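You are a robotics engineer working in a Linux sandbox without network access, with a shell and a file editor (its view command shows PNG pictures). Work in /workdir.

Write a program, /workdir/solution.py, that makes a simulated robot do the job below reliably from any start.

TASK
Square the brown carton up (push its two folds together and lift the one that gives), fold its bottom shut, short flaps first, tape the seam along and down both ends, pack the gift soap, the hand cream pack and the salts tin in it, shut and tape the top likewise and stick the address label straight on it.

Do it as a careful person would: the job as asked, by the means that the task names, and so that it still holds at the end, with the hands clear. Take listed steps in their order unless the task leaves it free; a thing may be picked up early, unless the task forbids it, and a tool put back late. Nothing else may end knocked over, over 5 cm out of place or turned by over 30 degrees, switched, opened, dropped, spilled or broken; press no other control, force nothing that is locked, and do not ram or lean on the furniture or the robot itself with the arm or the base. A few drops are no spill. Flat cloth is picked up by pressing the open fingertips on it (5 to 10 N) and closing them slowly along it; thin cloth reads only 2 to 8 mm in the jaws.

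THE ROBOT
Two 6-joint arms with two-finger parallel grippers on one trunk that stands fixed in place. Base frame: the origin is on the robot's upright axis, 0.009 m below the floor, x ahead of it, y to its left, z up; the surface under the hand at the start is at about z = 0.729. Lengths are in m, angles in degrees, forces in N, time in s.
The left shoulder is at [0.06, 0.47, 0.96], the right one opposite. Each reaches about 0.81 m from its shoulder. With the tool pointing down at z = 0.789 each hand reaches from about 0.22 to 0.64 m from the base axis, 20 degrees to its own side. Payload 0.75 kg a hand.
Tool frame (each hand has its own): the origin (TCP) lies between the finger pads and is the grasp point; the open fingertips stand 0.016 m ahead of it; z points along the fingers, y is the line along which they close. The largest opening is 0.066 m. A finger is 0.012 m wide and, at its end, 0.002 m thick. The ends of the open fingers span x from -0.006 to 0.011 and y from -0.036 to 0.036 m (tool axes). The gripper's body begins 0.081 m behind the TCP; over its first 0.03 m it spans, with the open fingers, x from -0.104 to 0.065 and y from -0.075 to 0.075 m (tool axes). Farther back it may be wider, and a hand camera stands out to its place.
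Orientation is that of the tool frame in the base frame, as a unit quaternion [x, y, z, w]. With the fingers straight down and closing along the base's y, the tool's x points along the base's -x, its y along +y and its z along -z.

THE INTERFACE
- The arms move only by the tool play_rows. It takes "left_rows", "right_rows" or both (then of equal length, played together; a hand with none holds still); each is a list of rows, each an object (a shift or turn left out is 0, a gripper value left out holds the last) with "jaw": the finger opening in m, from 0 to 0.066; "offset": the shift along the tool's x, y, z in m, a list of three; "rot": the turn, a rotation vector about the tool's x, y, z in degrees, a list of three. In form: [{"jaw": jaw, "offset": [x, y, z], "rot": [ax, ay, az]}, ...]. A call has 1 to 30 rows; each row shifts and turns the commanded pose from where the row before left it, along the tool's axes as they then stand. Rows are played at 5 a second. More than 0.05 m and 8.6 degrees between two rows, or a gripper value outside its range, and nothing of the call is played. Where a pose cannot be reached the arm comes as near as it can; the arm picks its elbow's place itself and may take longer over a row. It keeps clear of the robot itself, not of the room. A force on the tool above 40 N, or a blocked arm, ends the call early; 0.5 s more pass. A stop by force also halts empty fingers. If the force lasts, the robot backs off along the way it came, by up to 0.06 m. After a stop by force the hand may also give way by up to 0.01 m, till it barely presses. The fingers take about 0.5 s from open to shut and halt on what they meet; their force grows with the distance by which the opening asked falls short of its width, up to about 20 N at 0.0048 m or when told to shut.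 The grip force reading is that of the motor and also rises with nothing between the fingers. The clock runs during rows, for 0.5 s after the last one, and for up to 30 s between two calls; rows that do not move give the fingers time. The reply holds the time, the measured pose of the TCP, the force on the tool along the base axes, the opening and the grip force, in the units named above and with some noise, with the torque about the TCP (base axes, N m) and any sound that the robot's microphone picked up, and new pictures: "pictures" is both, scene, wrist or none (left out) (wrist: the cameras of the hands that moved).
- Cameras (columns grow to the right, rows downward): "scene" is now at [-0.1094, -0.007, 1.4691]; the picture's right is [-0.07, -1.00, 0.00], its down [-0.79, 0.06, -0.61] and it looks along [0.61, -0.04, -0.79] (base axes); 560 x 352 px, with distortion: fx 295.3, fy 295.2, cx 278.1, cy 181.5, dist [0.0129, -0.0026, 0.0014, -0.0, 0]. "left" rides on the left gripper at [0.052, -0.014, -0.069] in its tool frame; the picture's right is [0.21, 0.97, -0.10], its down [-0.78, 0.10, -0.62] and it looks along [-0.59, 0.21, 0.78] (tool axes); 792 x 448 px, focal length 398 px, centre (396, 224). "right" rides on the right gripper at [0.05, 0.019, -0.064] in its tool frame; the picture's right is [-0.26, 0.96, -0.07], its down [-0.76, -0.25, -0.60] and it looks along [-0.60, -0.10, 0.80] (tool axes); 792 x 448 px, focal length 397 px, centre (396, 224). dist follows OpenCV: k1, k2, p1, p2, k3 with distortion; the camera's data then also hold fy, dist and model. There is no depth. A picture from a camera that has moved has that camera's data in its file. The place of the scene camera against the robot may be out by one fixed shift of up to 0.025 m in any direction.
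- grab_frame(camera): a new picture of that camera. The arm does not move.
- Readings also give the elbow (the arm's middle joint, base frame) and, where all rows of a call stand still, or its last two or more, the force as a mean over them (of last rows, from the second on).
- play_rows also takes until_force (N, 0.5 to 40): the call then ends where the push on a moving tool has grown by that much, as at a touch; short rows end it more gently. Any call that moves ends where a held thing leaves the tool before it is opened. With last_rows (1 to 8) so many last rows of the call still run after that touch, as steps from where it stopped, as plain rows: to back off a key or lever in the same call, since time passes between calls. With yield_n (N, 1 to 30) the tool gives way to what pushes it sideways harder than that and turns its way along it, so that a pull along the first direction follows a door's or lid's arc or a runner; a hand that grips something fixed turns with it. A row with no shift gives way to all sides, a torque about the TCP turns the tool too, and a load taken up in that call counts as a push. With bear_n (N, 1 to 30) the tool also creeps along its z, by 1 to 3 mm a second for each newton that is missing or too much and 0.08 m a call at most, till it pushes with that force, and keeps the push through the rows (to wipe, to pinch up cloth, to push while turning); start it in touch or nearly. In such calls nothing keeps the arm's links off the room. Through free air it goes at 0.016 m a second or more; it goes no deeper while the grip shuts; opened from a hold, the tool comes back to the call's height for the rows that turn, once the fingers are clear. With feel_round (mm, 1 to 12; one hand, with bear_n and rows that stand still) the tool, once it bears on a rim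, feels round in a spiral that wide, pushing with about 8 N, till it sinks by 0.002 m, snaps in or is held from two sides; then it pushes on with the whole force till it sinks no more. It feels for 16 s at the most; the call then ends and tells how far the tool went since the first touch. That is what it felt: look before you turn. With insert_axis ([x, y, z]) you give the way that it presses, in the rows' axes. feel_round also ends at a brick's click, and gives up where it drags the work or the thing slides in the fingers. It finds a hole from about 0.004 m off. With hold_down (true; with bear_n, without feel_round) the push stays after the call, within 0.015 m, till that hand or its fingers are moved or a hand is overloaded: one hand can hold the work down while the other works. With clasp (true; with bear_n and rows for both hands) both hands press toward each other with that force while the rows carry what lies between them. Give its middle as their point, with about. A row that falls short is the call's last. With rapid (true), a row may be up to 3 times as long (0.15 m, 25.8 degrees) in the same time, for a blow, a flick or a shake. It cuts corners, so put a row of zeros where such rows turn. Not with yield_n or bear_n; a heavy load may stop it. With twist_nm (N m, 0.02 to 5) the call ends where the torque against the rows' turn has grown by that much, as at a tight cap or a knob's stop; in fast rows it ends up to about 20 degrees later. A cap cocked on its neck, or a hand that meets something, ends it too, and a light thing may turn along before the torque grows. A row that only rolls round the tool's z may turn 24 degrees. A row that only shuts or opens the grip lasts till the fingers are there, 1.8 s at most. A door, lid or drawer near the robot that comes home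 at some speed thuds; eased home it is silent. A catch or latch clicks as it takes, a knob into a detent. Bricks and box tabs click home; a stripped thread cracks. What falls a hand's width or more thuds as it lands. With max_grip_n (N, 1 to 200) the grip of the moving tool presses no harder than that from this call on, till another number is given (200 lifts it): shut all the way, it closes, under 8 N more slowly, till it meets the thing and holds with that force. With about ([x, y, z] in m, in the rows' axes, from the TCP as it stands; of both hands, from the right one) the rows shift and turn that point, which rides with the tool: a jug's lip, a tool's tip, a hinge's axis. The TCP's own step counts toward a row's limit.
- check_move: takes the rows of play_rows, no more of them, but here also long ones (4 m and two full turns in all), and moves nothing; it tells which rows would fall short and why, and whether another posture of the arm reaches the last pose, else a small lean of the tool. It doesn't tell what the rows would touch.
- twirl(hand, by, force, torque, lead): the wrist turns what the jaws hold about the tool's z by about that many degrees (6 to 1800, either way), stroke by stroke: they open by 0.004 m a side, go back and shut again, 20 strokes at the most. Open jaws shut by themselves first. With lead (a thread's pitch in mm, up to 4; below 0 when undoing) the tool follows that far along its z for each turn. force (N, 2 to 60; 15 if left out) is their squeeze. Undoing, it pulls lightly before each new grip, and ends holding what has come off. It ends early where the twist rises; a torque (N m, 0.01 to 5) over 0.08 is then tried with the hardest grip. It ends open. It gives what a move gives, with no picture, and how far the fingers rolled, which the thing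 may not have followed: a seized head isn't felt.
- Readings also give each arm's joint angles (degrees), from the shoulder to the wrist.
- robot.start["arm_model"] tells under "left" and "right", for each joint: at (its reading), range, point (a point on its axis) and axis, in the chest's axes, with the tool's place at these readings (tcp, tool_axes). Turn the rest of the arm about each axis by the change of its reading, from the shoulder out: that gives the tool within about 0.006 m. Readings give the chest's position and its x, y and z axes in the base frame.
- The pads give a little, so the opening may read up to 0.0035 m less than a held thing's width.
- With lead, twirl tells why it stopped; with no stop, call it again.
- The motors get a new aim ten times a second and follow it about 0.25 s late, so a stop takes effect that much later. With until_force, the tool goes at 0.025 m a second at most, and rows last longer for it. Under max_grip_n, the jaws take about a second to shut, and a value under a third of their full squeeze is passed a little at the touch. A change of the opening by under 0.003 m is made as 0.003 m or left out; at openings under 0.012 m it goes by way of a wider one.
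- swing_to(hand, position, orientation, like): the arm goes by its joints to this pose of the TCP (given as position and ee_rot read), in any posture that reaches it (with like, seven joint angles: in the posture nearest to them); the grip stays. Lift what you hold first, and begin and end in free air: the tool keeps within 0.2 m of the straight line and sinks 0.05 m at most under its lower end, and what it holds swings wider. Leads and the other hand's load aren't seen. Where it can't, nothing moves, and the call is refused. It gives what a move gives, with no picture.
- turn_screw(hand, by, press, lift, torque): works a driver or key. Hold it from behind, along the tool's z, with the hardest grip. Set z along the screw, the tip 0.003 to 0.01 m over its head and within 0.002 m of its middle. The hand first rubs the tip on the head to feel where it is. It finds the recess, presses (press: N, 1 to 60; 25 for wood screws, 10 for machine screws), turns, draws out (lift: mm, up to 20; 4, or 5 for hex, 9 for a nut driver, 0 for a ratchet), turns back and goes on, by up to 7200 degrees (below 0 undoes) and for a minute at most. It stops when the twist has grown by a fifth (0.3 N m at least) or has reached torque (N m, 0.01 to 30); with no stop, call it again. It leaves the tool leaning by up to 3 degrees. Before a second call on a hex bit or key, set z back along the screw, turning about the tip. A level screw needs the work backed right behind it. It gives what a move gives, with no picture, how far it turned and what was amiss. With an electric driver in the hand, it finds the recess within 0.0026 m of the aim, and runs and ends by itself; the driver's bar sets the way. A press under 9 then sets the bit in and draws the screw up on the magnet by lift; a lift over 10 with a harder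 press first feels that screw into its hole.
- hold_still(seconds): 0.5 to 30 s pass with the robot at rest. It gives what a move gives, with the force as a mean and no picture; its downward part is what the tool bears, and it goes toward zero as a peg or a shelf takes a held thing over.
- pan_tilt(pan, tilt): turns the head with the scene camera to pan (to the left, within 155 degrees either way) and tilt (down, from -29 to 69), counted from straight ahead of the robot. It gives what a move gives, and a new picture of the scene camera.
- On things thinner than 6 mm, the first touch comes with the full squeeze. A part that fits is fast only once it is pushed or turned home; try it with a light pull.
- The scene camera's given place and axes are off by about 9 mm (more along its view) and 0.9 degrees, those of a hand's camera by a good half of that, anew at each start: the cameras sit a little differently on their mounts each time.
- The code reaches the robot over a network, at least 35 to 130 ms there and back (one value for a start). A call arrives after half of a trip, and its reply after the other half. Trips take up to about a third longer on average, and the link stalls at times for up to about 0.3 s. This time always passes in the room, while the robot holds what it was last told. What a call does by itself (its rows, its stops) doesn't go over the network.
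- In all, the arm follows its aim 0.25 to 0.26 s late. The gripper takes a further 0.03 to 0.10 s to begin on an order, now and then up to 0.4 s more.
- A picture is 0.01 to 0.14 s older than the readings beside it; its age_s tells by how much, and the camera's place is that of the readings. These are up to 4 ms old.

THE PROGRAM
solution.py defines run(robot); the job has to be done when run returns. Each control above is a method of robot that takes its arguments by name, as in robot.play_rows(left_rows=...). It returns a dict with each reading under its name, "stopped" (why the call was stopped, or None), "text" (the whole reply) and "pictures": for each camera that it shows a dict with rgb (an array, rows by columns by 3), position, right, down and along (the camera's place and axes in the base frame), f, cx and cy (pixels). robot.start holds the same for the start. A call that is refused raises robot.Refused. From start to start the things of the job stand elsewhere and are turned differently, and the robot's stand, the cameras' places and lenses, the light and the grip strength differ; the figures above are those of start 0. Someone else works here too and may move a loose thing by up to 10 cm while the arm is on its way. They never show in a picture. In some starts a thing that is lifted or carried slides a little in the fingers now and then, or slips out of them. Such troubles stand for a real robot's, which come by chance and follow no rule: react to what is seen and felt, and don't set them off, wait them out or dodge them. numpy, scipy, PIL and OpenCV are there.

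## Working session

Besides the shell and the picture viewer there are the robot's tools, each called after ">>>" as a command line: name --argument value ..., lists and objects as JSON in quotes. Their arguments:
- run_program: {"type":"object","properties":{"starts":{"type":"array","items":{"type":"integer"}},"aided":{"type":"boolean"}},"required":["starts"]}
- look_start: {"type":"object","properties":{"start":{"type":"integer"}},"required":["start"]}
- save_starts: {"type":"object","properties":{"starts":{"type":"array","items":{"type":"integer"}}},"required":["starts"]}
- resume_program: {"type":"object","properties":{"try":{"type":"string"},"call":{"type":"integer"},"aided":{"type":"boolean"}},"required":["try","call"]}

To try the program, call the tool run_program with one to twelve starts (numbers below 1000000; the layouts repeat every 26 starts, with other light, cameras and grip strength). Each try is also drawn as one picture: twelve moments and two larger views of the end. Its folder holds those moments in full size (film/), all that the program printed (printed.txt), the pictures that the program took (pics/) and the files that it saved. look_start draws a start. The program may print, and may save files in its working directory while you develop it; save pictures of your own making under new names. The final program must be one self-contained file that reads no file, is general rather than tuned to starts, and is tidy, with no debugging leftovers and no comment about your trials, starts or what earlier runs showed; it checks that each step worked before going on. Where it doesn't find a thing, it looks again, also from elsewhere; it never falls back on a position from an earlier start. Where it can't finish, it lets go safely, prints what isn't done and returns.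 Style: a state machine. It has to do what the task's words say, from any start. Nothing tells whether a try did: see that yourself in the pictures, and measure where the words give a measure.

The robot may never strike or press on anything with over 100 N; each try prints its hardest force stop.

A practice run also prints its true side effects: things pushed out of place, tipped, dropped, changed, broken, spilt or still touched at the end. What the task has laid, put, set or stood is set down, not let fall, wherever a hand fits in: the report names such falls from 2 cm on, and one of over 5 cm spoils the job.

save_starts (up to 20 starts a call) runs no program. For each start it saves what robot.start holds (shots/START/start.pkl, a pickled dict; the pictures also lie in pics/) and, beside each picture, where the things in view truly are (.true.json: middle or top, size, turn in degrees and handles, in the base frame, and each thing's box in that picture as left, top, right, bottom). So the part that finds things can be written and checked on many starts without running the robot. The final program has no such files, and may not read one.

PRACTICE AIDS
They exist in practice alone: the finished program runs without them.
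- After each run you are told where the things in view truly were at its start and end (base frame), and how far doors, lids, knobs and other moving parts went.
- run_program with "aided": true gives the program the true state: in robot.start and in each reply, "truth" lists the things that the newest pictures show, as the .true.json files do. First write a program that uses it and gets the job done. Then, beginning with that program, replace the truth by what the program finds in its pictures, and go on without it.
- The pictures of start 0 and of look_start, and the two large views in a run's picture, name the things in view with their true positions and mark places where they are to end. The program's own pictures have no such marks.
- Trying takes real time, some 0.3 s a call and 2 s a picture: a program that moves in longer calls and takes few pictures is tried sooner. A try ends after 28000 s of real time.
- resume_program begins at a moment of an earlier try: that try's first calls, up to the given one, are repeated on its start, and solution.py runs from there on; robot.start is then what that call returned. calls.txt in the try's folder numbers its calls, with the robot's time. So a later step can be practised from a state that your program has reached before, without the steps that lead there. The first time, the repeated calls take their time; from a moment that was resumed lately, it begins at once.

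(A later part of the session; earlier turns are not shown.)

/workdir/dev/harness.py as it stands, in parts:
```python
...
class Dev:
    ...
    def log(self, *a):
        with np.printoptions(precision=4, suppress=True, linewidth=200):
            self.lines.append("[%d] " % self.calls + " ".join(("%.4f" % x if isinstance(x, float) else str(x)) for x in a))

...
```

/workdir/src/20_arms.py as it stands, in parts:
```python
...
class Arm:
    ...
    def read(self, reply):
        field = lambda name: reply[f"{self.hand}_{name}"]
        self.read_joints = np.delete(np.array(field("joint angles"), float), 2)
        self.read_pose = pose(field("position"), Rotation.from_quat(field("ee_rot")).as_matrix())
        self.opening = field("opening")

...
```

>>> run_program --starts '[4,11,0]' --aided true

```text
start 4: the program ran to its end; ended at 1190 s after 843 calls; force stops 0; side effects: none; picture: runs/077_start4/film.png
truly, at the start (base frame, m): brown carton middle [0.431, 0.143, 0.718], turned -101.0 degrees; gift soap middle [0.48, 0.373, 0.737], turned -151.0 degrees; brown carton inside top [0.387, 0.152, 0.795], turned -101.0 degrees; hand cream pack middle [0.434, 0.428, 0.739], turned -137.0 degrees; salts tin middle [0.391, 0.481, 0.744], turned -116.0 degrees; address label middle [0.482, -0.368, 0.8], turned -93.0 degrees; brown carton back bottom flap middle [0.316, 0.012, 0.728], turned to 0.0 degrees (shut 90.0, open 0.0); brown carton back wall middle [0.404, -0.004, 0.728], turned to 178.0 degrees (shut 90.0, open 0.0); brown carton back top flap middle [0.491, -0.02, 0.728], turned to 0.0 degrees (shut 90.0, open 0.0); brown carton front bottom flap middle [0.344, 0.16, 0.718], turned to 0.0 degrees (shut 90.0, open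 0.0); red tape gun middle [0.482, -0.222, 0.754], turned -3.0 degrees; brown carton left bottom flap middle [0.354, 0.193, 0.725], turned to 0.0 degrees (shut 90.0, open 0.0); brown carton left wall middle [0.438, 0.178, 0.725], turned to 2.0 degrees (shut 90.0, open 0.0); brown carton front top flap middle [0.518, 0.127, 0.718], turned to 0.0 degrees (shut 90.0, open 0.0); order tray middle [0.44, 0.438, 0.723], turned 38.0 degrees; brown carton left top flap middle [0.521, 0.162, 0.725], turned to 0.0 degrees (shut 90.0, open 0.0)
truly, at the end (base frame, m): address label middle [0.383, -0.028, 0.823], turned -115.0 degrees; brown carton back top flap middle [0.376, -0.034, 0.82], turned to 90.0 degrees (shut 90.0, open 0.0); red tape gun middle [0.467, -0.24, 0.754], turned -3.0 degrees; brown carton back wall middle [0.359, -0.068, 0.769], turned to 92.5 degrees (shut 90.0, open 0.0); label feeder middle [0.508, -0.369, 0.762], turned -93.0 degrees; brown carton left top flap middle [0.324, 0.036, 0.816], turned to 89.8 degrees (shut 90.0, open 0.0); tape board middle [0.48, -0.298, 0.721], turned -93.0 degrees; brown carton right top flap middle [0.455, -0.031, 0.816], turned to 89.8 degrees (shut 90.0, open 0.0); brown carton front top flap middle [0.404, 0.039, 0.82], turned to 90.1 degrees (shut 90.0, open 0.0); order tray middle [0.44, 0.438, 0.723], turned 38.0 degrees; brown carton left wall middle [0.289, 0.051, 0.769], turned to 87.5 degrees (shut 90.0, open 0.0); brown carton right wall middle [0.49, -0.046, 0.769], turned to 87.5 degrees (shut 90.0, open 0.0)
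truly, parts that move: brown carton back bottom flap turns from 90 (shut) to 0 (open) degrees: 0 at the start, -4.2 to 90.4 on the way, 90 at the end; brown carton back wall turns from 90 (shut) to 0 (open) degrees: 178 at the start, 45 to 178 on the way, 92.5 at the end; brown carton back top flap turns from 90 (shut) to 0 (open) degrees: 0 at the start, -1.1 to 90.3 on the way, 90 at the end; brown carton front bottom flap turns from 90 (shut) to 0 (open) degrees: 0 at the start, 0 to 90.3 on the way, 90 at the end; brown carton left bottom flap turns from 90 (shut) to 0 (open) degrees: 0 at the start, 0 to 145.1 on the way, 89.8 at the end; brown carton left wall turns from 90 (shut) to 0 (open) degrees: 2 at the start, 2 to 135 on the way, 87.5 at the end; brown carton front top flap turns from 90 (shut) to 0 (open) degrees: 0 at the start, 0 to 90.3 on the way, 90.1 at the end; brown carton left top flap turns from 90 (shut) to 0 (open) degrees: 0 at the start, 0 to 128.1 on the way, 89.8 at the end
take_gun: stopped in row 5 (right hand): the held thing left the tool; the commanded pose is now the measured one

start 11: the program ran to its end; ended at 1089 s after 814 calls; force stops 0; side effects: none; picture: runs/077_start11/film.png
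truly, at the start (base frame, m): gift soap middle [0.418, 0.353, 0.739], turned -169.0 degrees; brown carton inside top [0.347, 0.136, 0.795], turned -108.0 degrees; hand cream pack middle [0.406, 0.417, 0.739], turned -176.0 degrees; salts tin middle [0.41, 0.491, 0.744], turned 168.0 degrees; address label middle [0.492, -0.392, 0.8], turned -80.0 degrees; brown carton back bottom flap middle [0.258, 0.008, 0.728], turned to 0.0 degrees (shut 90.0, open 0.0); brown carton back wall middle [0.342, -0.021, 0.728], turned to 178.0 degrees (shut 90.0, open 0.0); brown carton back top flap middle [0.426, -0.049, 0.728], turned to 0.0 degrees (shut 90.0, open 0.0); brown carton front bottom flap middle [0.305, 0.15, 0.719], turned to 0.0 degrees (shut 90.0, open 0.0); brown carton left bottom flap middle [0.32, 0.182, 0.725], turned to 0.0 degrees (shut 90.0, open 0.0); brown carton left wall middle [0.401, 0.155, 0.725], turned to 2.0 degrees (shut 90.0, open 0.0); order tray middle [0.425, 0.398, 0.723], turned 5.0 degrees; brown carton front top flap middle [0.474, 0.094, 0.719], turned to 0.0 degrees (shut 90.0, open 0.0); brown carton left top flap middle [0.481, 0.128, 0.725], turned to 0.0 degrees (shut 90.0, open 0.0); carton leaflet middle [0.702, 0.411, 0.85], turned -86.0 degrees; red tape gun middle [0.459, -0.251, 0.754], turned 10.0 degrees
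truly, at the end (base frame, m): brown carton middle [0.418, 0.065, 0.769], turned -26.0 degrees; address label middle [0.379, -0.039, 0.822], turned -115.0 degrees; red tape gun middle [0.457, -0.252, 0.754], turned 14.0 degrees; brown carton back top flap middle [0.373, -0.042, 0.82], turned to 90.1 degrees (shut 90.0, open 0.0); brown carton back wall middle [0.356, -0.076, 0.769], turned to 92.6 degrees (shut 90.0, open 0.0); brown carton left top flap middle [0.322, 0.029, 0.816], turned to 89.9 degrees (shut 90.0, open 0.0); brown carton front top flap middle [0.401, 0.031, 0.82], turned to 90.2 degrees (shut 90.0, open 0.0); tape board middle [0.474, -0.324, 0.721], turned -80.0 degrees; label feeder middle [0.517, -0.388, 0.762], turned -80.0 degrees; brown carton right top flap middle [0.452, -0.04, 0.816], turned to 89.9 degrees (shut 90.0, open 0.0); order tray middle [0.425, 0.398, 0.723], turned 5.0 degrees; brown carton left wall middle [0.287, 0.044, 0.769], turned to 87.4 degrees (shut 90.0, open 0.0); brown carton right wall middle [0.487, -0.055, 0.769], turned to 87.4 degrees (shut 90.0, open 0.0); brown carton back bottom flap middle [0.373, -0.042, 0.719], turned to 90.0 degrees (shut 90.0, open 0.0)
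truly, parts that move: brown carton back bottom flap turns from 90 (shut) to 0 (open) degrees: 0 at the start, -6.4 to 90.3 on the way, 90 at the end; brown carton back wall turns from 90 (shut) to 0 (open) degrees: 178 at the start, 45.7 to 178 on the way, 92.6 at the end; brown carton back top flap turns from 90 (shut) to 0 (open) degrees: 0 at the start, -3.7 to 90.2 on the way, 90.1 at the end; brown carton front bottom flap turns from 90 (shut) to 0 (open) degrees: 0 at the start, -0.1 to 90.3 on the way, 90 at the end; brown carton left bottom flap turns from 90 (shut) to 0 (open) degrees: 0 at the start, 0 to 144.2 on the way, 89.8 at the end; brown carton left wall turns from 90 (shut) to 0 (open) degrees: 2 at the start, 2 to 134.3 on the way, 87.4 at the end; brown carton front top flap turns from 90 (shut) to 0 (open) degrees: 0 at the start, -0.6 to 90.3 on the way, 90.2 at the end; brown carton left top flap turns from 90 (shut) to 0 (open) degrees: 0 at the start, 0 to 123.8 on the way, 89.9 at the end

start 0: the program ran to its end; ended at 1183 s after 831 calls; force stops 0; side effects: none; picture: runs/077_start0/film.png
truly, at the start (base frame, m): brown carton middle [0.458, 0.033, 0.73], turned -91.0 degrees; gift soap middle [0.401, 0.359, 0.749], turned 91.0 degrees; brown carton inside top [0.413, 0.034, 0.807], turned -91.0 degrees; hand cream pack middle [0.465, 0.311, 0.751], turned 53.0 degrees; salts tin middle [0.511, 0.267, 0.757], turned 169.0 degrees; address label middle [0.424, -0.449, 0.812], turned -96.0 degrees; order tray middle [0.467, 0.329, 0.735], turned -131.0 degrees; brown carton back bottom flap middle [0.367, -0.115, 0.74], turned to 0.0 degrees (shut 90.0, open 0.0); brown carton front bottom flap middle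 [0.369, 0.035, 0.73], turned to 0.0 degrees (shut 90.0, open 0.0); brown carton back wall middle [0.456, -0.117, 0.74], turned to 178.0 degrees (shut 90.0, open 0.0); brown carton left bottom flap middle [0.374, 0.07, 0.737], turned to 0.0 degrees (shut 90.0, open 0.0); brown carton left wall middle [0.459, 0.068, 0.737], turned to 2.0 degrees (shut 90.0, open 0.0); brown carton back top flap middle [0.544, -0.118, 0.74], turned to 0.0 degrees (shut 90.0, open 0.0); brown carton front top flap middle [0.547, 0.032, 0.73], turned to 0.0 degrees (shut 90.0, open 0.0); brown carton left top flap middle [0.544, 0.067, 0.737], turned to 0.0 degrees (shut 90.0, open 0.0); carton leaflet middle [0.759, 0.266, 0.861], turned -96.0 degrees
truly, at the end (base frame, m): brown carton middle [0.398, 0.108, 0.781], turned -31.0 degrees; address label middle [0.352, 0.007, 0.834], turned -120.0 degrees; brown carton left top flap middle [0.299, 0.08, 0.828], turned to 89.9 degrees (shut 90.0, open 0.0); brown carton front top flap middle [0.379, 0.075, 0.832], turned to 90.2 degrees (shut 90.0, open 0.0); brown carton left wall middle [0.265, 0.098, 0.781], turned to 87.4 degrees (shut 90.0, open 0.0); red tape gun middle [0.438, -0.305, 0.766], turned -4.0 degrees; tape board middle [0.426, -0.379, 0.733], turned -96.0 degrees; brown carton back top flap middle [0.345, 0.006, 0.832], turned to 90.2 degrees (shut 90.0, open 0.0); order tray middle [0.467, 0.329, 0.735], turned -131.0 degrees; label feeder middle [0.45, -0.452, 0.774], turned -96.0 degrees; brown carton back wall middle [0.325, -0.027, 0.781], turned to 92.6 degrees (shut 90.0, open 0.0); brown carton right top flap middle [0.424, 0.001, 0.828], turned to 89.9 degrees (shut 90.0, open 0.0); brown carton right wall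 middle [0.458, -0.017, 0.781], turned to 87.4 degrees (shut 90.0, open 0.0); brown carton back bottom flap middle [0.345, 0.006, 0.73], turned to 90.0 degrees (shut 90.0, open 0.0)
truly, parts that move: brown carton back bottom flap turns from 90 (shut) to 0 (open) degrees: 0 at the start, -8.7 to 90.3 on the way, 90 at the end; brown carton front bottom flap turns from 90 (shut) to 0 (open) degrees: 0 at the start, 0 to 90.3 on the way, 90 at the end; brown carton back wall turns from 90 (shut) to 0 (open) degrees: 178 at the start, 45 to 178 on the way, 92.6 at the end; brown carton left bottom flap turns from 90 (shut) to 0 (open) degrees: 0 at the start, 0 to 145.1 on the way, 89.8 at the end; brown carton left wall turns from 90 (shut) to 0 (open) degrees: 2 at the start, 2 to 135 on the way, 87.4 at the end; brown carton back top flap turns from 90 (shut) to 0 (open) degrees: 0 at the start, -1.7 to 90.3 on the way, 90.2 at the end; brown carton front top flap turns from 90 (shut) to 0 (open) degrees: 0 at the start, -0.1 to 90.3 on the way, 90.2 at the end; brown carton left top flap turns from 90 (shut) to 0 (open) degrees: 0 at the start, 0 to 125.2 on the way, 89.9 at the end
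```

```bash
cd /workdir && cat lg && for s in 4 11 0; do echo "--- $s"; ./lg 76:$s 200 "TROUBLE|table|found|==" | head -40; done
```

```text
#!/bin/bash
cd /workdir; cat $(python3 -c "import show; print(show.rundir('${1:-l}'))")/log.txt | grep -E "${3:-.}" | cut -c1-${2:-200} | sed -E 's/^\[([0-9]+)\]/\1/'
--- 4
--- 11
--- 0Traceback (most recent call last):
  File "<string>", line 1, in <module>
    import show; print(show.rundir('76:4'))
                       ~~~~~~~~~~~^^^^^^^^
  File "/workdir/show.py", line 7, in rundir
    return sorted(glob.glob('/workdir/runs/%03d_start%s' % (int(n), st or '*')))[0]
           ~~~~~~~~~~~~~~~~~~~~~~~~~~~~~~~~~~~~~~~~~~~~~~~~~~~~~~~~~~~~~~~~~~~~~^^^
IndexError: list index out of range
cat: /log.txt: No such file or directory
Traceback (most recent call last):
  File "<string>", line 1, in <module>
    import show; print(show.rundir('76:11'))
                       ~~~~~~~~~~~^^^^^^^^^
  File "/workdir/show.py", line 7, in rundir
    return sorted(glob.glob('/workdir/runs/%03d_start%s' % (int(n), st or '*')))[0]
           ~~~~~~~~~~~~~~~~~~~~~~~~~~~~~~~~~~~~~~~~~~~~~~~~~~~~~~~~~~~~~~~~~~~~~^^^
IndexError: list index out of range
cat: /log.txt: No such file or directory
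Traceback (most recent call last):
  File "<string>", line 1, in <module>
    import show; print(show.rundir('76:0'))
                       ~~~~~~~~~~~^^^^^^^^
  File "/workdir/show.py", line 7, in rundir
    return sorted(glob.glob('/workdir/runs/%03d_start%s' % (int(n), st or '*')))[0]
           ~~~~~~~~~~~~~~~~~~~~~~~~~~~~~~~~~~~~~~~~~~~~~~~~~~~~~~~~~~~~~~~~~~~~~^^^
IndexError: list index out of range
cat: /log.txt: No such file or directory
```

```bash
cd /workdir && ./lg 77:4 150 | grep -vE "settle| [lr] p |^[0-9]+ a[0-9]+ " | cut -c1-130
```

```text
0 == calibrate t=0
66 ba 6136 920 [0.2018 0.346  0.6453] [134 220 225 312 236 343 433 308 244 274  70 255 224 382 319 260 339 307 101 245]
66 cal -1.2,-0.0,-0.3,2.5,1.3,-2.3,-2.3,6.1,12.2,0.1,0.0,0.1,-0.2,0.0 0.9,-0.2,0.0,-2.1,-0.4,-0.3,-3.4,3.0,2.8,-0.1,0.4,0.4,-0.1,-
66 scene 39 -1.6,-0.5,-17.5,0.5,-0.9,-0.5 [0.4138 0.6767 1.2449]
66 table 1.7 0.67
67 == survey t=74
70 found salts tin -1,-0,-0 22 0.82 0,0,-2
72 found gift soap -1,-1,-1 -0 0.78 -0,-0,1
74 found ream pack -2,-0,-1 0 0.87 0,1,0
76 found rder tray 1,-1,-2 1 0.98 
78 found  tape gun 2,2,-3 1 0.90 
80 found ape board 3,1,-3 1 0.71 
80 == make_room t=101
84 seen 417,70,724 y80 t0 a2 err -0,-0,-1 0,0,0 0.78
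84 shift 10,0,0 80
89 slid 423,71,723 y86 t0 a2
91 == make_room t=124
95 seen 421,71,724 y87 t0 a2 err -1,0,-1 1,0,0 0.77
95 shift 0,0,0 87
95 == square_up t=128
99 seen 422,71,724 y86 t0 a2 err -1,-0,-1 0,0,0 0.77
104 seen 422,71,725 y87 t0 a2 err -0,-0,-0 1,-0,0 0.65
131 alone 418,17,794 y87 t0 a99
133 over 416,54,773 y87 t0 a135
135 == review t=186
139 seen 409,-3,796 y87 t0 a92 err -1,-0,-1 0,0,3 0.75
139 == stand_up t=192
143 pinch 416,-0,797 y87 t1 a91
148 == fold_short_flaps t=220
153 seen 394,-6,845 y-61 t0 a96 err -0,-0,-0 0,-0,1 0.83
157 seen 394,-6,845 y-61 t0 a96 FLNR 0,0,0,-5 err 0,-0,0 0,0,3 0.75
165 folded 393,-5,843 y-61 t0 a93 FLNR -0,0,91,-2
173 folded 397,-7,843 y-59 t0 a93 FLNR 86,0,90,-2
175 over 396,-7,843 y-59 t0 a92 FLNR 145,0,151,-2
181 seen 395,-7,845 y-60 t0 a93 FLNR 99,0,101,-2 err -0,-0,-0 0,0,2 0.72
181 == fold_long_flaps t=283
185 seen 395,-7,845 y-61 t0 a92 FLNR 99,1,101,-2 err -0,-0,-0 0,-0,2 0.77
196 seen 390,1,845 y-24 t0 a92 FLNR 96,-0,97,-2 err -0,-1,0 0,-0,4 0.81
201 seen 390,2,845 y-24 t0 a93 FLNR 93,-0,96,-1 err -0,-0,0 0,-0,3 0.81
203 ready 391,1,843 y-24 t0 a92 FLNR 88,0,93,-1
210 folded 392,0,843 y-26 t0 a93 FLNR 90,87,94,-1
219 folded 392,2,843 y-26 t0 a92 FLNR 90,90,92,83
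219 == hold_shut t=347
224 left on 392,1,843 y-26 t0 a93 FLNR 90,90,92,90
225 == take_gun t=358
229 seen 392,1,843 y-25 t0 a93 FLNR 89,91,90,90 err -0,-0,-2 0,0,2 0.76
232 found  tape gun 2,0,-2 1 0.92 
235 found  tape gun 2,1,-2 1 0.87 
238 found  tape gun 2,0,-1 1 0.87 
244 up roller 326,-156,-25 slip 2,-1,1 -2,10,-1 err 2,0,5 0.65 j21.8 
244 == tape t=380
251 136,-30,8 f0,0 miss 0,0,0 roller 134,-5,-37 slip 3,-0,2 -2,10,-0 err 2,4,-0 0.69 j21.8 
254 132,-38,8 f0,0 miss -1,-0,-5 roller 130,-5,-40 slip 3,-0,2 -2,10,-0 err 1,5,-0 0.67 j21.8 
257 126,-38,8 f-4,0 miss -1,-0,-6 roller 124,-4,-39 slip 3,-1,1 -2,10,-0 err 3,3,-1 0.70 j21.9 r
260 126,-40,8 f-6,0 miss -1,-1,-7 roller 123,-3,-39 slip 4,-1,1 -2,10,2 err 5,5,-1 0.69 j22.4 
263 126,-46,8 f-6,0 miss -1,0,-7 roller 127,-3,-45 slip 4,-1,1 -2,10,4 err 1,5,-0 0.69 j22.6 
266 126,-30,8 f-6,2 miss -1,2,-7 roller 123,-4,-29 slip 3,-2,1 -2,10,3 err 5,4,-1 0.70 j22.6 r
269 126,-18,8 f-6,2 miss -1,2,-6 roller 125,-5,-16 slip 3,-1,1 -2,9,4 err 3,7,-0 0.72 j22.6 
272 126,-8,8 f-6,2 miss -1,4,-5 roller 124,-6,-7 slip 4,-1,2 -2,9,4 err 3,8,-1 0.75 j22.6 
275 130,20,8 f0,0 miss -1,5,-5 roller 129,-9,28 slip 4,-0,1 -2,10,-0 err 3,5,-1 0.74 j21.8 
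278 102,20,8 f0,0 miss -1,0,1 roller 100,-5,14 slip 5,-1,1 -2,10,-0 err 2,6,-1 0.73 j21.8 
281 102,20,8 f0,0 miss -1,1,-3 roller 96,-7,20 slip 4,-1,1 -2,10,-0 err 3,5,-1 0.76 j21.8 
284 102,12,7 f-0,-7 miss -3,0,-4 roller 98,-6,14 slip 5,-1,1 -2,9,-0 err 1,5,-0 0.76 j21.9 r
287 75,12,7 f-0,-7 miss -4,-0,-4 roller 76,-7,14 slip 4,-0,0 -2,10,-1 err 3,5,-1 0.76 j21.8 r
290 35,12,7 f-0,-7 miss -2,-2,-4 roller 34,-6,15 slip 3,-1,1 -2,10,-1 err 3,5,-2 0.72 j21.8 rr
293 -5,12,7 f-0,-7 miss 0,-3,-4 roller -5,-4,15 slip 4,-0,1 -2,10,-0 err 1,3,-1 0.74 j21.8 r
298 aside 391,1,843 y-26 t0 a93 FLNR 90,90,92,90
302 -35,12,25 f-0,-7 miss 1,-3,0 roller -39,-5,14 slip 3,-1,1 -2,10,-1 err 3,6,-1 0.70 j21.8 rr
305 -60,12,45 f-0,-7 miss -0,-2,0 roller -61,-5,14 slip 3,-1,0 -2,10,1 err -0,2,-1 0.70 j21.9 r
308 -85,12,52 f-0,-7 miss -1,-4,0 roller -85,-2,13 slip 4,-0,-0 -2,10,1 err 4,3,1 0.70 j22.0 r
311 -102,12,57 f-0,-7 miss 2,-4,0 roller -106,-3,13 slip 4,-0,0 -2,10,1 err 3,4,1 0.76 j22.1 r
314 -136,14,57 f0,0 miss 1,-3,0 roller -142,1,15 slip 4,0,-0 -2,10,-0 err 3,2,0 0.76 j21.8 
317 -131,-10,57 f0,0 miss -1,-0,1 roller -133,1,-16 slip 4,1,-1 -2,10,-0 err 2,2,0 0.75 j21.8 
320 -131,-10,57 f0,0 miss -1,1,-3 roller -132,-6,-8 slip 3,0,-0 -2,9,-1 err 4,5,1 0.74 j21.8 
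323 -131,-10,57 f0,0 miss 1,1,-1 roller -136,-3,-11 slip 3,0,-0 -2,10,-1 err 4,4,0 0.75 j21.8 
326 -126,-8,57 f4,0 miss 0,1,-1 roller -129,-4,-13 slip 4,0,-0 -2,10,-2 err 3,4,1 0.76 j21.9 
329 -126,-12,57 f7,0 miss 0,1,-3 roller -128,-5,-13 slip 4,1,-0 -2,9,-4 err 3,5,0 0.70 j22.3 r
332 -126,-26,57 f7,0 miss 0,2,-4 roller -128,-4,-22 slip 4,0,-1 -2,10,-5 err 3,2,1 0.72 j22.3 r
335 -126,-38,57 f7,0 miss 0,1,-1 roller -127,-4,-35 slip 4,0,-0 -2,9,-4 err 3,4,0 0.72 j22.4 
338 -126,-46,57 f7,0 miss 0,1,1 roller -129,-3,-45 slip 4,0,-0 -2,10,-5 err 4,3,1 0.72 j22.4 r
341 -126,-42,45 f6,0 miss 0,1,3 roller -129,-5,-51 slip 4,0,0 -2,9,-5 err 5,7,1 0.75 j22.4 
342 heard snap
344 -146,-42,38 f0,0 miss 0,3,-3 roller -160,-6,-47 slip 4,0,0 -2,9,-5 err 3,6,-1 0.73 j22.6 snap
346 taped 391,1,843 y-26 t0 a92 FLNR 90,90,92,90
346 == return_gun t=461
356 == check_tape t=481
360 seen 390,2,843 y-26 t0 a92 FLNR 90,104,90,102 err -0,0,-2 -0,-0,14 0.68
365 bare 0.0000
365 == turn_over t=498
369 seen 390,2,843 y-26 t0 a92 FLNR 91,87,91,90 err -0,0,-2 -0,-0,3 0.64
376 seen 390,1,845 y-25 t0 a93 FLNR 92,88,90,89 err -0,-1,0 0,0,2 0.78
379 clasp 392,1,843 y-25 t0 a93 FLNR 90,90,92,90
382 lift 378,5,913 y-26 t1 a93 FLNR 90,90,92,90
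384 roll 362,13,897 y1 t1 a93 FLNR 90,90,91,90
386 roll 376,6,879 y-26 t1 a87
388 low 380,7,785 y-26 t1 a87
391 down 382,5,769 y-26 t0 a87
393 == review t=537
398 seen 382,5,770 y-25 t0 a87 err 1,-0,-0 0,-0,1 0.86
398 == take_good t=544
402 seen 381,5,770 y-25 t0 a87 err -0,-0,-0 0,-0,1 0.85
405 found salts tin -1,-0,-1 28 0.80 0,0,-2
407 found gift soap -1,-1,-0 -1 0.72 0,0,-1
409 found ream pack -2,-0,-1 1 0.86 0,0,-0
416 shift -1.6,-0.3,-0.3 0.96
419 salts shut hand 5,-2,17 box -196,435 foot 5 tilt 0 j52.2
420 == put_good t=573
425 seen 382,6,770 y-25 t0 a88 err 0,0,-1 0,0,1 0.83
429 salts in hand 2,-2,19 box -68,-39 foot 52 tilt 1 j51.9
430  382,5,769 y-26 t0 a87
432 salts down hand 2,-1,20 box -72,-42 foot 7 tilt 0 j51.9
433  382,5,769 y-26 t0 a87
437 salts left hand 96,-32,176 box -72,-42 foot 7 tilt 0 j63.9
437 == take_good t=604
441 seen 382,5,770 y-25 t0 a88 err 0,0,-0 0,0,1 0.85
444 found gift soap -1,-0,-0 -0 0.82 0,-0,0
446 found ream pack -2,-0,-1 0 0.87 0,0,0
452 shift 0.5,0.1,-0.7 0.91
455 gift  shut hand 11,-1,10 box -66,373 foot 5 tilt 0 j52.7
456 == put_good t=632
460 seen 382,5,770 y-25 t0 a87 err 0,0,-1 0,0,1 0.83
466 gift  in hand 12,-1,10 box 40,-8 foot 51 tilt 1 j52.7
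467  382,5,769 y-26 t0 a87
469 gift  down hand 12,-0,9 box 44,-11 foot 7 tilt 0 j52.7
470  382,5,769 y-26 t0 a87
474 gift  left hand 76,20,181 box 44,-11 foot 7 tilt 0 j64.7
474 == take_good t=661
478 seen 382,5,770 y-25 t0 a87 err -0,0,-0 0,-0,1 0.84
481 found ream pack -2,-0,-1 1 0.85 -0,0,0
488 shift -0.1,-0.9,-1.5 0.90
491 hand  shut hand 11,1,9 box -132,404 foot 5 tilt 0 j35.1
492 == put_good t=692
495 seen 382,5,770 y-25 t0 a88 err 1,0,-0 0,0,1 0.83
499 hand  in hand 10,-1,10 box -15,-10 foot 54 tilt 0 j35.1
500  382,5,769 y-26 t0 a87
502 hand  down hand 9,-1,10 box -16,-13 foot 8 tilt 0 j35.1
503  382,5,769 y-26 t0 a87
507 hand  left hand 88,-3,181 box -15,-12 foot 3 tilt 4 j66.0
507 == check_goods t=714
509 found salts tin 1,-2,-3 -32 0.75 0,0,-4
509 found gift soap 1,-0,-1 0 0.79 0,0,-0
509 found ream pack 1,-1,1 -0 0.86 -1,1,0
509 == fold_short_flaps t=720
513 seen 381,5,771 y-26 t0 a87 err 0,0,-0 0,-0,1 0.85
524 seen 387,2,770 y-58 t0 a87 err -0,-0,-1 0,-0,1 0.80
529 seen 387,2,771 y-58 t0 a88 err -0,-1,-0 0,0,3 0.78
537 folded 387,2,769 y-58 t0 a87 FLNR -0,0,93,1
545 folded 387,2,769 y-58 t0 a87 FLNR 89,0,91,0
547 over 387,2,769 y-58 t0 a87 FLNR 137,0,128,0
553 seen 386,4,769 y-58 t0 a88 FLNR 86,1,85,0 err 0,0,-1 0,0,1 0.81
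553 == fold_long_flaps t=808
557 seen 386,3,770 y-58 t0 a88 FLNR 87,0,86,0 err 0,0,-1 0,0,1 0.81
568 seen 390,2,770 y-26 t0 a88 FLNR 85,1,85,0 err 1,-0,-0 0,0,8 0.83
572 seen 389,2,771 y-26 t0 a88 FLNR 84,0,83,3 err -0,-0,0 0,0,5 0.83
574 ready 389,2,769 y-26 t0 a88 FLNR 84,0,93,1
581 folded 389,2,769 y-26 t0 a88 FLNR 90,89,94,1
590 folded 389,2,769 y-26 t0 a88 FLNR 90,90,90,86
590 == hold_shut t=869
595 left on 389,2,769 y-26 t0 a88 FLNR 90,90,90,90
596 == take_gun t=881
600 seen 389,1,768 y-26 t0 a88 FLNR 91,91,91,90 err 0,-1,-2 0,0,1 0.78
603 found  tape gun 2,1,-1 0 0.93 
606 found  tape gun 2,1,-2 0 0.85 
609 found  tape gun 2,1,-2 1 0.87 
613 STOPPED stopped in row 5 (right hand): the held thing left the tool; the commanded pose is now the measured one
613 TROUBLE take_gun:1465 move:340 play:325 Trouble('stopped in row 5 (right hand): the held thing left the tool; the commanded po
616 == take_gun t=907
620 seen 389,1,769 y-26 t0 a88 FLNR 92,91,92,90 err 0,-1,-2 0,0,2 0.79
623 found  tape gun 2,0,-1 -0 0.91 
624 == take_gun t=919
628 seen 389,1,768 y-26 t0 a87 FLNR 93,91,92,89 err -0,-1,-2 0,-0,3 0.79
631 found  tape gun 1,0,-1 -0 0.94 
634 found  tape gun 2,0,-1 0 0.86 
637 found  tape gun 1,0,-1 0 0.87 
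643 up roller 325,-181,54 slip -1,-0,1 -2,10,-1 err 3,-1,7 0.64 j21.8 
643 == tape t=939
650 136,-30,8 f0,0 miss 0,0,0 roller 133,-6,-24 slip -0,-1,1 -2,9,-1 err 3,6,-1 0.70 j21.8 
653 132,-38,8 f0,0 miss 0,1,3 roller 130,-4,-37 slip 1,-0,1 -2,9,-1 err 3,4,-1 0.74 j21.8 
656 126,-38,8 f-4,0 miss 1,1,4 roller 124,-5,-44 slip 0,-1,1 -2,10,0 err 5,5,-1 0.68 j21.9 r
659 126,-40,8 f-6,0 miss 1,1,-2 roller 126,-2,-42 slip 1,-1,0 -2,10,4 err 1,5,-1 0.69 j22.3 
662 126,-46,8 f-6,0 miss 1,2,-3 roller 125,0,-46 slip 1,-1,0 -2,11,4 err 3,4,-0 0.71 j22.4 
665 126,-30,8 f-6,2 miss 1,5,-3 roller 126,-5,-32 slip 1,-1,1 -2,10,5 err 2,5,-1 0.71 j22.6 r
668 126,-18,8 f-6,2 miss 1,5,-5 roller 124,-5,-19 slip 1,-1,1 -2,10,4 err 4,5,-0 0.73 j22.6 
671 126,-8,8 f-6,2 miss 1,5,-6 roller 126,-4,-8 slip 1,-1,1 -2,10,5 err 2,6,-1 0.74 j22.6 r
674 130,20,8 f0,0 miss 1,6,-6 roller 127,-10,17 slip 3,-1,1 -2,11,0 err 2,4,-0 0.72 j21.9 
677 102,20,8 f0,0 miss -1,0,-7 roller 99,-6,21 slip 3,-1,1 -2,10,-0 err 3,6,-1 0.73 j21.8 
680 102,12,7 f-0,-7 miss -1,0,-7 roller 94,-8,15 slip 2,-1,1 -2,10,-1 err 5,5,-1 0.77 j21.8 r
683 75,12,7 f-0,-7 miss -3,-2,-7 roller 75,-8,16 slip 2,-1,1 -2,10,-0 err 3,6,-2 0.76 j21.8 r
686 35,12,7 f-0,-7 miss -1,-3,-7 roller 35,-4,16 slip 2,-0,1 -2,10,-0 err 2,5,-2 0.75 j21.8 r
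689 -5,12,7 f-0,-7 miss 0,-3,-7 roller -7,-4,16 slip 2,-1,1 -2,10,-0 err 4,6,-2 0.74 j21.8 rr
694 aside 390,1,769 y-26 t0 a88 FLNR 90,90,90,90
698 -35,12,25 f-0,-7 miss 2,-1,0 roller -38,-3,15 slip 1,-1,0 -2,10,-0 err 3,3,-0 0.67 j21.8 r
701 -60,12,45 f-0,-7 miss 2,-1,0 roller -61,-4,15 slip 1,-0,0 -2,10,1 err 2,4,0 0.72 j22.0 rr
704 -85,12,52 f-0,-7 miss 2,-1,0 roller -86,-5,15 slip 1,-0,0 -2,10,2 err 2,3,-1 0.71 j22.1 r
707 -102,12,57 f-0,-7 miss 3,-3,0 roller -104,-4,14 slip 1,-0,-0 -2,10,3 err 3,4,0 0.76 j22.2 r
710 -136,14,57 f0,0 miss 3,-3,0 roller -142,-1,17 slip 1,0,-1 -2,10,-0 err 1,4,-1 0.73 j21.8 
713 -131,-10,57 f0,0 miss 1,-1,2 roller -137,-0,-10 slip 2,-0,-0 -2,10,-1 err 3,3,1 0.71 j21.8 
716 -126,-8,57 f4,0 miss -2,2,4 roller -128,-4,-18 slip 2,-0,0 -2,10,-2 err 4,4,1 0.72 j21.9 r
719 -126,-12,57 f7,0 miss -2,2,-2 roller -127,-6,-18 slip 2,1,-0 -2,10,-4 err 4,4,0 0.70 j22.2 r
722 -126,-26,57 f7,0 miss -2,1,-6 roller -128,-3,-20 slip 1,1,-0 -2,10,-5 err 4,4,1 0.72 j22.4 
725 -126,-38,57 f7,0 miss -2,2,-1 roller -127,-2,-36 slip 2,1,-0 -2,10,-5 err 4,4,2 0.71 j22.4 
728 -126,-46,57 f7,0 miss -2,3,2 roller -127,-4,-48 slip 2,1,-0 -2,10,-5 err 3,4,1 0.72 j22.4 r
729 heard snap, rip, snap
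731 -126,-42,45 f6,0 miss -2,4,1 roller -126,-4,-52 slip 2,1,-0 -2,11,-5 err 3,3,0 0.73 j22.6 snaprsnap
734 -146,-42,38 f0,0 miss -2,3,-6 roller -155,-8,-47 slip 2,1,-1 -2,10,-5 err 2,5,-1 0.74 j22.6 
736 taped 390,1,769 y-26 t0 a88 FLNR 90,90,90,90
736 == return_gun t=1017
746 == check_tape t=1037
750 seen 390,1,768 y-26 t0 a88 FLNR 95,99,95,74 err 1,-1,-2 0,0,16 0.69
755 bare 0.0000
755 == take_label t=1053
758 found ape board 2,1,-2 1 0.69 
768 up 224,-307,75 yaw 26 tilt 33 z 45,104 390,1,769 y-26 t0
770 == bring_label t=1074
773 seen 390,3,770 y-26 t0 a87 FLNR 89,89,91,90 err 1,1,-0 0,-0,1 0.74
778 hover 2,-35,36 yaw 3 tilt 29 z 9,62 390,1,769 y-26 t0
780 == lay_label t=1086
782 low 8,-31,9 yaw 1 tilt 4 z 0,18 390,1,769 y-26 t0
793 == press_label t=1115
798 seen 390,4,767 y-26 t0 a87 FLNR 89,83,95,88 err 1,1,-3 0,-0,7 0.70
801 found ess label -4,-10,-2 -0 0.67 
840 end 7,-31,5 yaw 1 tilt 2 z 3,6 389,3,769 y-26 t0
842 == tidy_up t=1186
```

View /workdir/runs/077_start4/film.png

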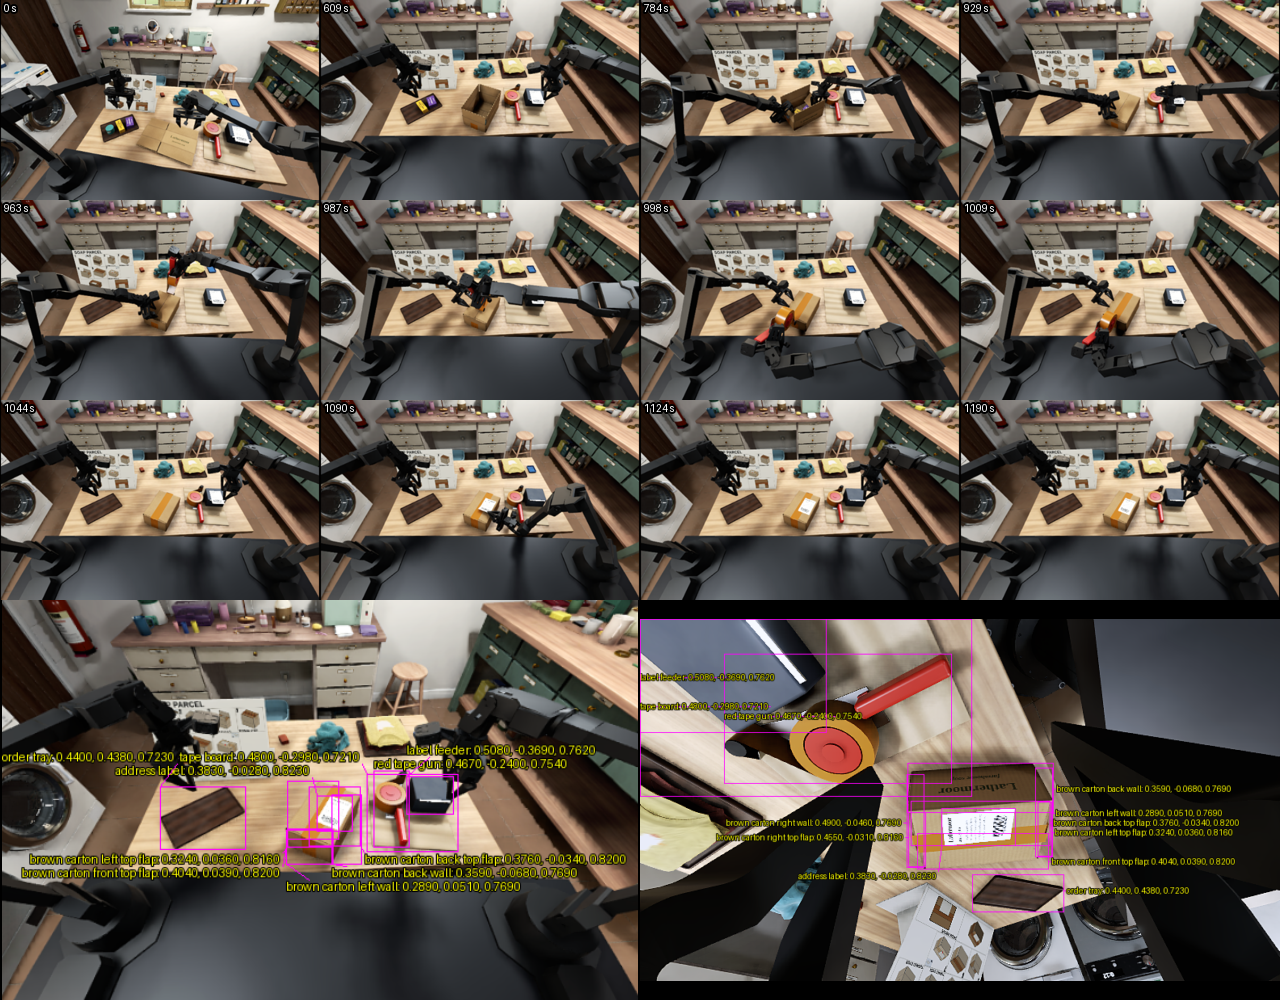

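```bash
cd /workdir && cat > sm.py <<'E'
#!/usr/bin/env python3
"""sm.py RUN: compact summary of each start's log"""
import sys, glob, re, collections
USUAL = "calibrate survey make_room square_up review stand_up fold_short_flaps fold_long_flaps hold_shut take_gun tape return_gun check_tape turn_over review take_good put_good take_good put_good take_good put_good check_goods fold_short_flaps fold_long_flaps hold_shut take_gun tape return_gun check_tape take_label bring_label lay_label press_label tidy_up".split()
n, _, st = sys.argv[1].partition(':')
for d in sorted(glob.glob('/workdir/runs/%03d_start%s' % (int(n), st or '*')), key=lambda d: int(d.split('start')[1])):
    L = open(d + '/log.txt').read().splitlines(); s = int(d.split('start')[1])
    states = [l.split()[2] for l in L if '] == ' in l]; extra = collections.Counter(states) - collections.Counter(USUAL)
    last = lambda pat: [float(l.split()[-1]) for l in L if re.search(pat, l)]
    sup = lambda name: [float(re.findall(r' (\d\.\d\d)', l)[0]) for l in L if 'found' in l and name in l]
    mn = lambda v: '%.2f' % min(v) if v else '-'
    print('#%d(%d)' % (s, s % 26), states[-1], dict(extra) or '', 'sup c', mn(last('] seen')), 'g', mn(sup('gun')), 'b', mn(sup('board')), 'goods', mn(sup('tin') + sup('soap') + sup('pack')), 'lab', mn(sup('label')),
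          'held', mn([float(re.findall(r' (\d\.\d\d) j', l)[0]) for l in L if 'roller' in l]), 'bare', last('] bare'), *[l.split('] ')[1][:40] for l in L if '] end' in l])
    for l in L:
        if 'TROUBLE' in l: print('   ', l.split()[0], re.sub(r':\d+', '', l.split('TROUBLE')[1])[:170])
        elif 'heard' in l and re.sub('snap|rip|[ ,]', '', l.split('heard')[1]): print('   ', l[:80])
E
chmod +x sm.py; ./sm.py 77; cat t6.py; cat cases.py; cat off.py
```

```text
#0(0) tidy_up {'make_room': 2} sup c 0.62 g 0.79 b 0.78 goods 0.43 lab 0.87 held 0.57 bare [0.0, 0.0] end -8,-8,3 yaw -3 tilt 0 z 2,3 361,41,7
#4(4) tidy_up {'make_room': 1, 'take_gun': 2} sup c 0.64 g 0.85 b 0.69 goods 0.72 lab 0.67 held 0.64 bare [0.0, 0.0] end 7,-31,5 yaw 1 tilt 2 z 3,6 389,3,769
    [613]  take_gun move play Trouble('stopped in row 5 (right hand): the held thing left the tool; the commanded pose is now the measured one')
#11(11) tidy_up {'make_room': 1} sup c 0.59 g 0.87 b 0.74 goods 0.54 lab 0.86 held 0.62 bare [0.0, 0.0] end 7,-33,2 yaw 1 tilt 0 z 2,3 387,-5,76
from cases import *
for r in ('74:15','74:20','74:3'):
    d=rec(r); o=[]
    for p in d['pics']:
        if p['tag'] in('pack:hover',):
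            job=job_of(d,p['call']); v=view_of(job,p); n=[n for n in S.BERTHS if n not in job.packed][0]; g=job.goods[n]; tints=[v.tint(*S.HUE[n])]
            foot=S.shifted(g.place,-g.size[2]/2*S.EZ)
            P,_,s=S.locate([v],lambda T:S.good_shape(n,T,g.size),[foot],(.004,.004,.001,2))
            o.append('%s %.0f/%.0f |'%(S.fmt((P-foot)[:3,3],0,1e3),100*s,100*S.filling([v],tints,S.good_shape(n,P,g.size))))
    print(r,*o)
ims=[]
for r in ('74:7','74:15','74:20','74:3'):
  d=rec(r)
  for c in carton_cases(r):
    if c[2]=='check_tape':
        job,V,T=load(c); C=S.find_carton(V,T,[T.place])[0]; V+=[view_of(job,d['pics'][c[3][-1]+k]) for k in (1,2)]
        top=C.top(); row=[]
        for v in V:
            parts=[]
            for P,sz in ((top@S.pose((-.1135,0,-.04),S.turn(S.EY,-90)),.08),(top,.227),(top@S.pose((.1135,0,-.04),S.turn(S.EY,90)),.08)):
                parts.append(v.flatten(v.rgb*(v.hidden==0)[...,None],P,(sz,.15),.002)*(S.unit(v.place[:3,3]-P[:3,3])@P[:3,2]>0.15))
            row.append(np.hstack(parts))
        ims.append(np.hstack(row))
dump(ims,1,980)
from off import *
import functools, copy
rec=functools.lru_cache(4)(record)
def carton_cases(run):
    d=rec(run); P=d['pics']; out=[]
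    for i,p in enumerate(P):
        if p['cam']=='scene' and ':' not in p['tag'] and i and P[i-1]['call']==p['call']-1 and ':' not in P[i-1]['tag'] and P[i-1]['cam']!='scene' and p['tag'] not in('','calibrate'):
            k=2 if P[i-2]['call']==p['call']-2 and ':' not in P[i-2]['tag'] else 1
            out.append((run,p['call'],p['tag'],list(range(i-k,i+1))))
    return out
def load(case):
    run,call,tag,idx=case; d=rec(run); job=job_of(d,d['pics'][idx[0]]['call'])
    views=[view_of(job,d['pics'][i]) for i in idx]
    return job,views,true_carton(job,d['pics'][idx[-1]])
import json,glob
RUNS='48:10 48:22 61:1 61:2 61:3 61:4 74:0 74:11 74:15 74:17 74:20 74:7'.split()
def shot(s):
    st=pickle.load(open('shots/%s/start.pkl'%s,'rb')); T={}
    for f in glob.glob('shots/%s/pics/*.true.json'%s):
        j=json.load(open(f)); T.update({t['name']:t for t in (j if isinstance(j,list) else j['things'])})
    V={c:S.View(c,p) for c,p in st['pictures'].items()}
    return st,V,T
"""offline helpers: the program's module, and views of a recorded run placed by that run's calibration"""
import sys; sys.path.insert(0,'/workdir')
import show, pickle, subprocess, numpy as np, cv2, dry, os
np.set_printoptions(precision=4, suppress=True, linewidth=180)
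_p='/workdir/tmp/_off%d.py'%os.getpid()
subprocess.run(['/workdir/mk.py','-o',_p]+(['aid'] if os.path.exists('/workdir/dev/aid.py') else []),check=True)
S = dry.module(_p); os.remove(_p)
def record(run): return pickle.load(open(show.rundir(run)+'/dev.pkl','rb'))
def job_of(d, call=None):
    class R: start=[p['reading'] for p in d['pics'] if 'left_position' in p['reading']][0]
    job=S.Job(R); S.DEV.job=job
    S.thaw(d['snaps'][max(c for c in d['snaps'] if call is None or c<=call)],job); return job
def view_of(job,p):
    pic=dict(p['pic'],rgb=cv2.imdecode(p['png'],1)[:,:,::-1])
    for a in job.arms.values(): a.read(p['reading'])
    job.arms.call=lambda *a,**k: dict(pictures={p['cam']:pic})
    v=job.eyes.look(p['cam']); del job.arms.call; return v
def pic(d,call): return min(d['pics'],key=lambda p:abs(p['call']-call))
def dump(ims,cols=3,w=475):
    ims=[cv2.resize(i,None,fx=w/i.shape[1],fy=w/i.shape[1],interpolation=cv2.INTER_AREA if w<i.shape[1] else cv2.INTER_CUBIC) for i in ims]
    cv2.imwrite('/workdir/tmp/a.png',show.mosaic([i[:,:,::-1] if i.ndim==3 else np.dstack([i]*3) for i in ims],cols))

def draw(v,shape,col=(0,255,0),im=None,z=1):
    if im is None: im=cv2.resize(v.rgb,None,fx=z,fy=z,interpolation=cv2.INTER_CUBIC)
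    z=im.shape[1]/v.rgb.shape[1]; a,b,t,sp=S.edge_pieces(shape,v); C=S.corners_of(shape)
    P=[(v.project(C[a]*(1-u)+C[b]*u)+0.5)*z-0.5 for u in (t-sp/4,t+sp/4)]
    for p,q in zip(*P): cv2.line(im,tuple((p*16).astype(int)),tuple((q*16).astype(int)),col,1,cv2.LINE_AA,4)
    return im
def crop(v,im,shape,m=0.1,asp=1.5):
    z=im.shape[1]/v.rgb.shape[1]; P=np.clip(v.project(S.corners_of(shape)),0,v.rgb.shape[1::-1])*z; c=(P.min(0)+P.max(0))/2; w=max(np.ptp(P[:,0]),np.ptp(P[:,1])*asp,20)*(1+m)
    return cv2.getRectSubPix(im,(int(w),int(w/asp)),tuple(np.round(c)))
def true_carton(job,p):
    C=S.true_carton(job.carton,p['truth'],p['fresh']); C.place=S.shifted(C.place,job.bias); return C
```

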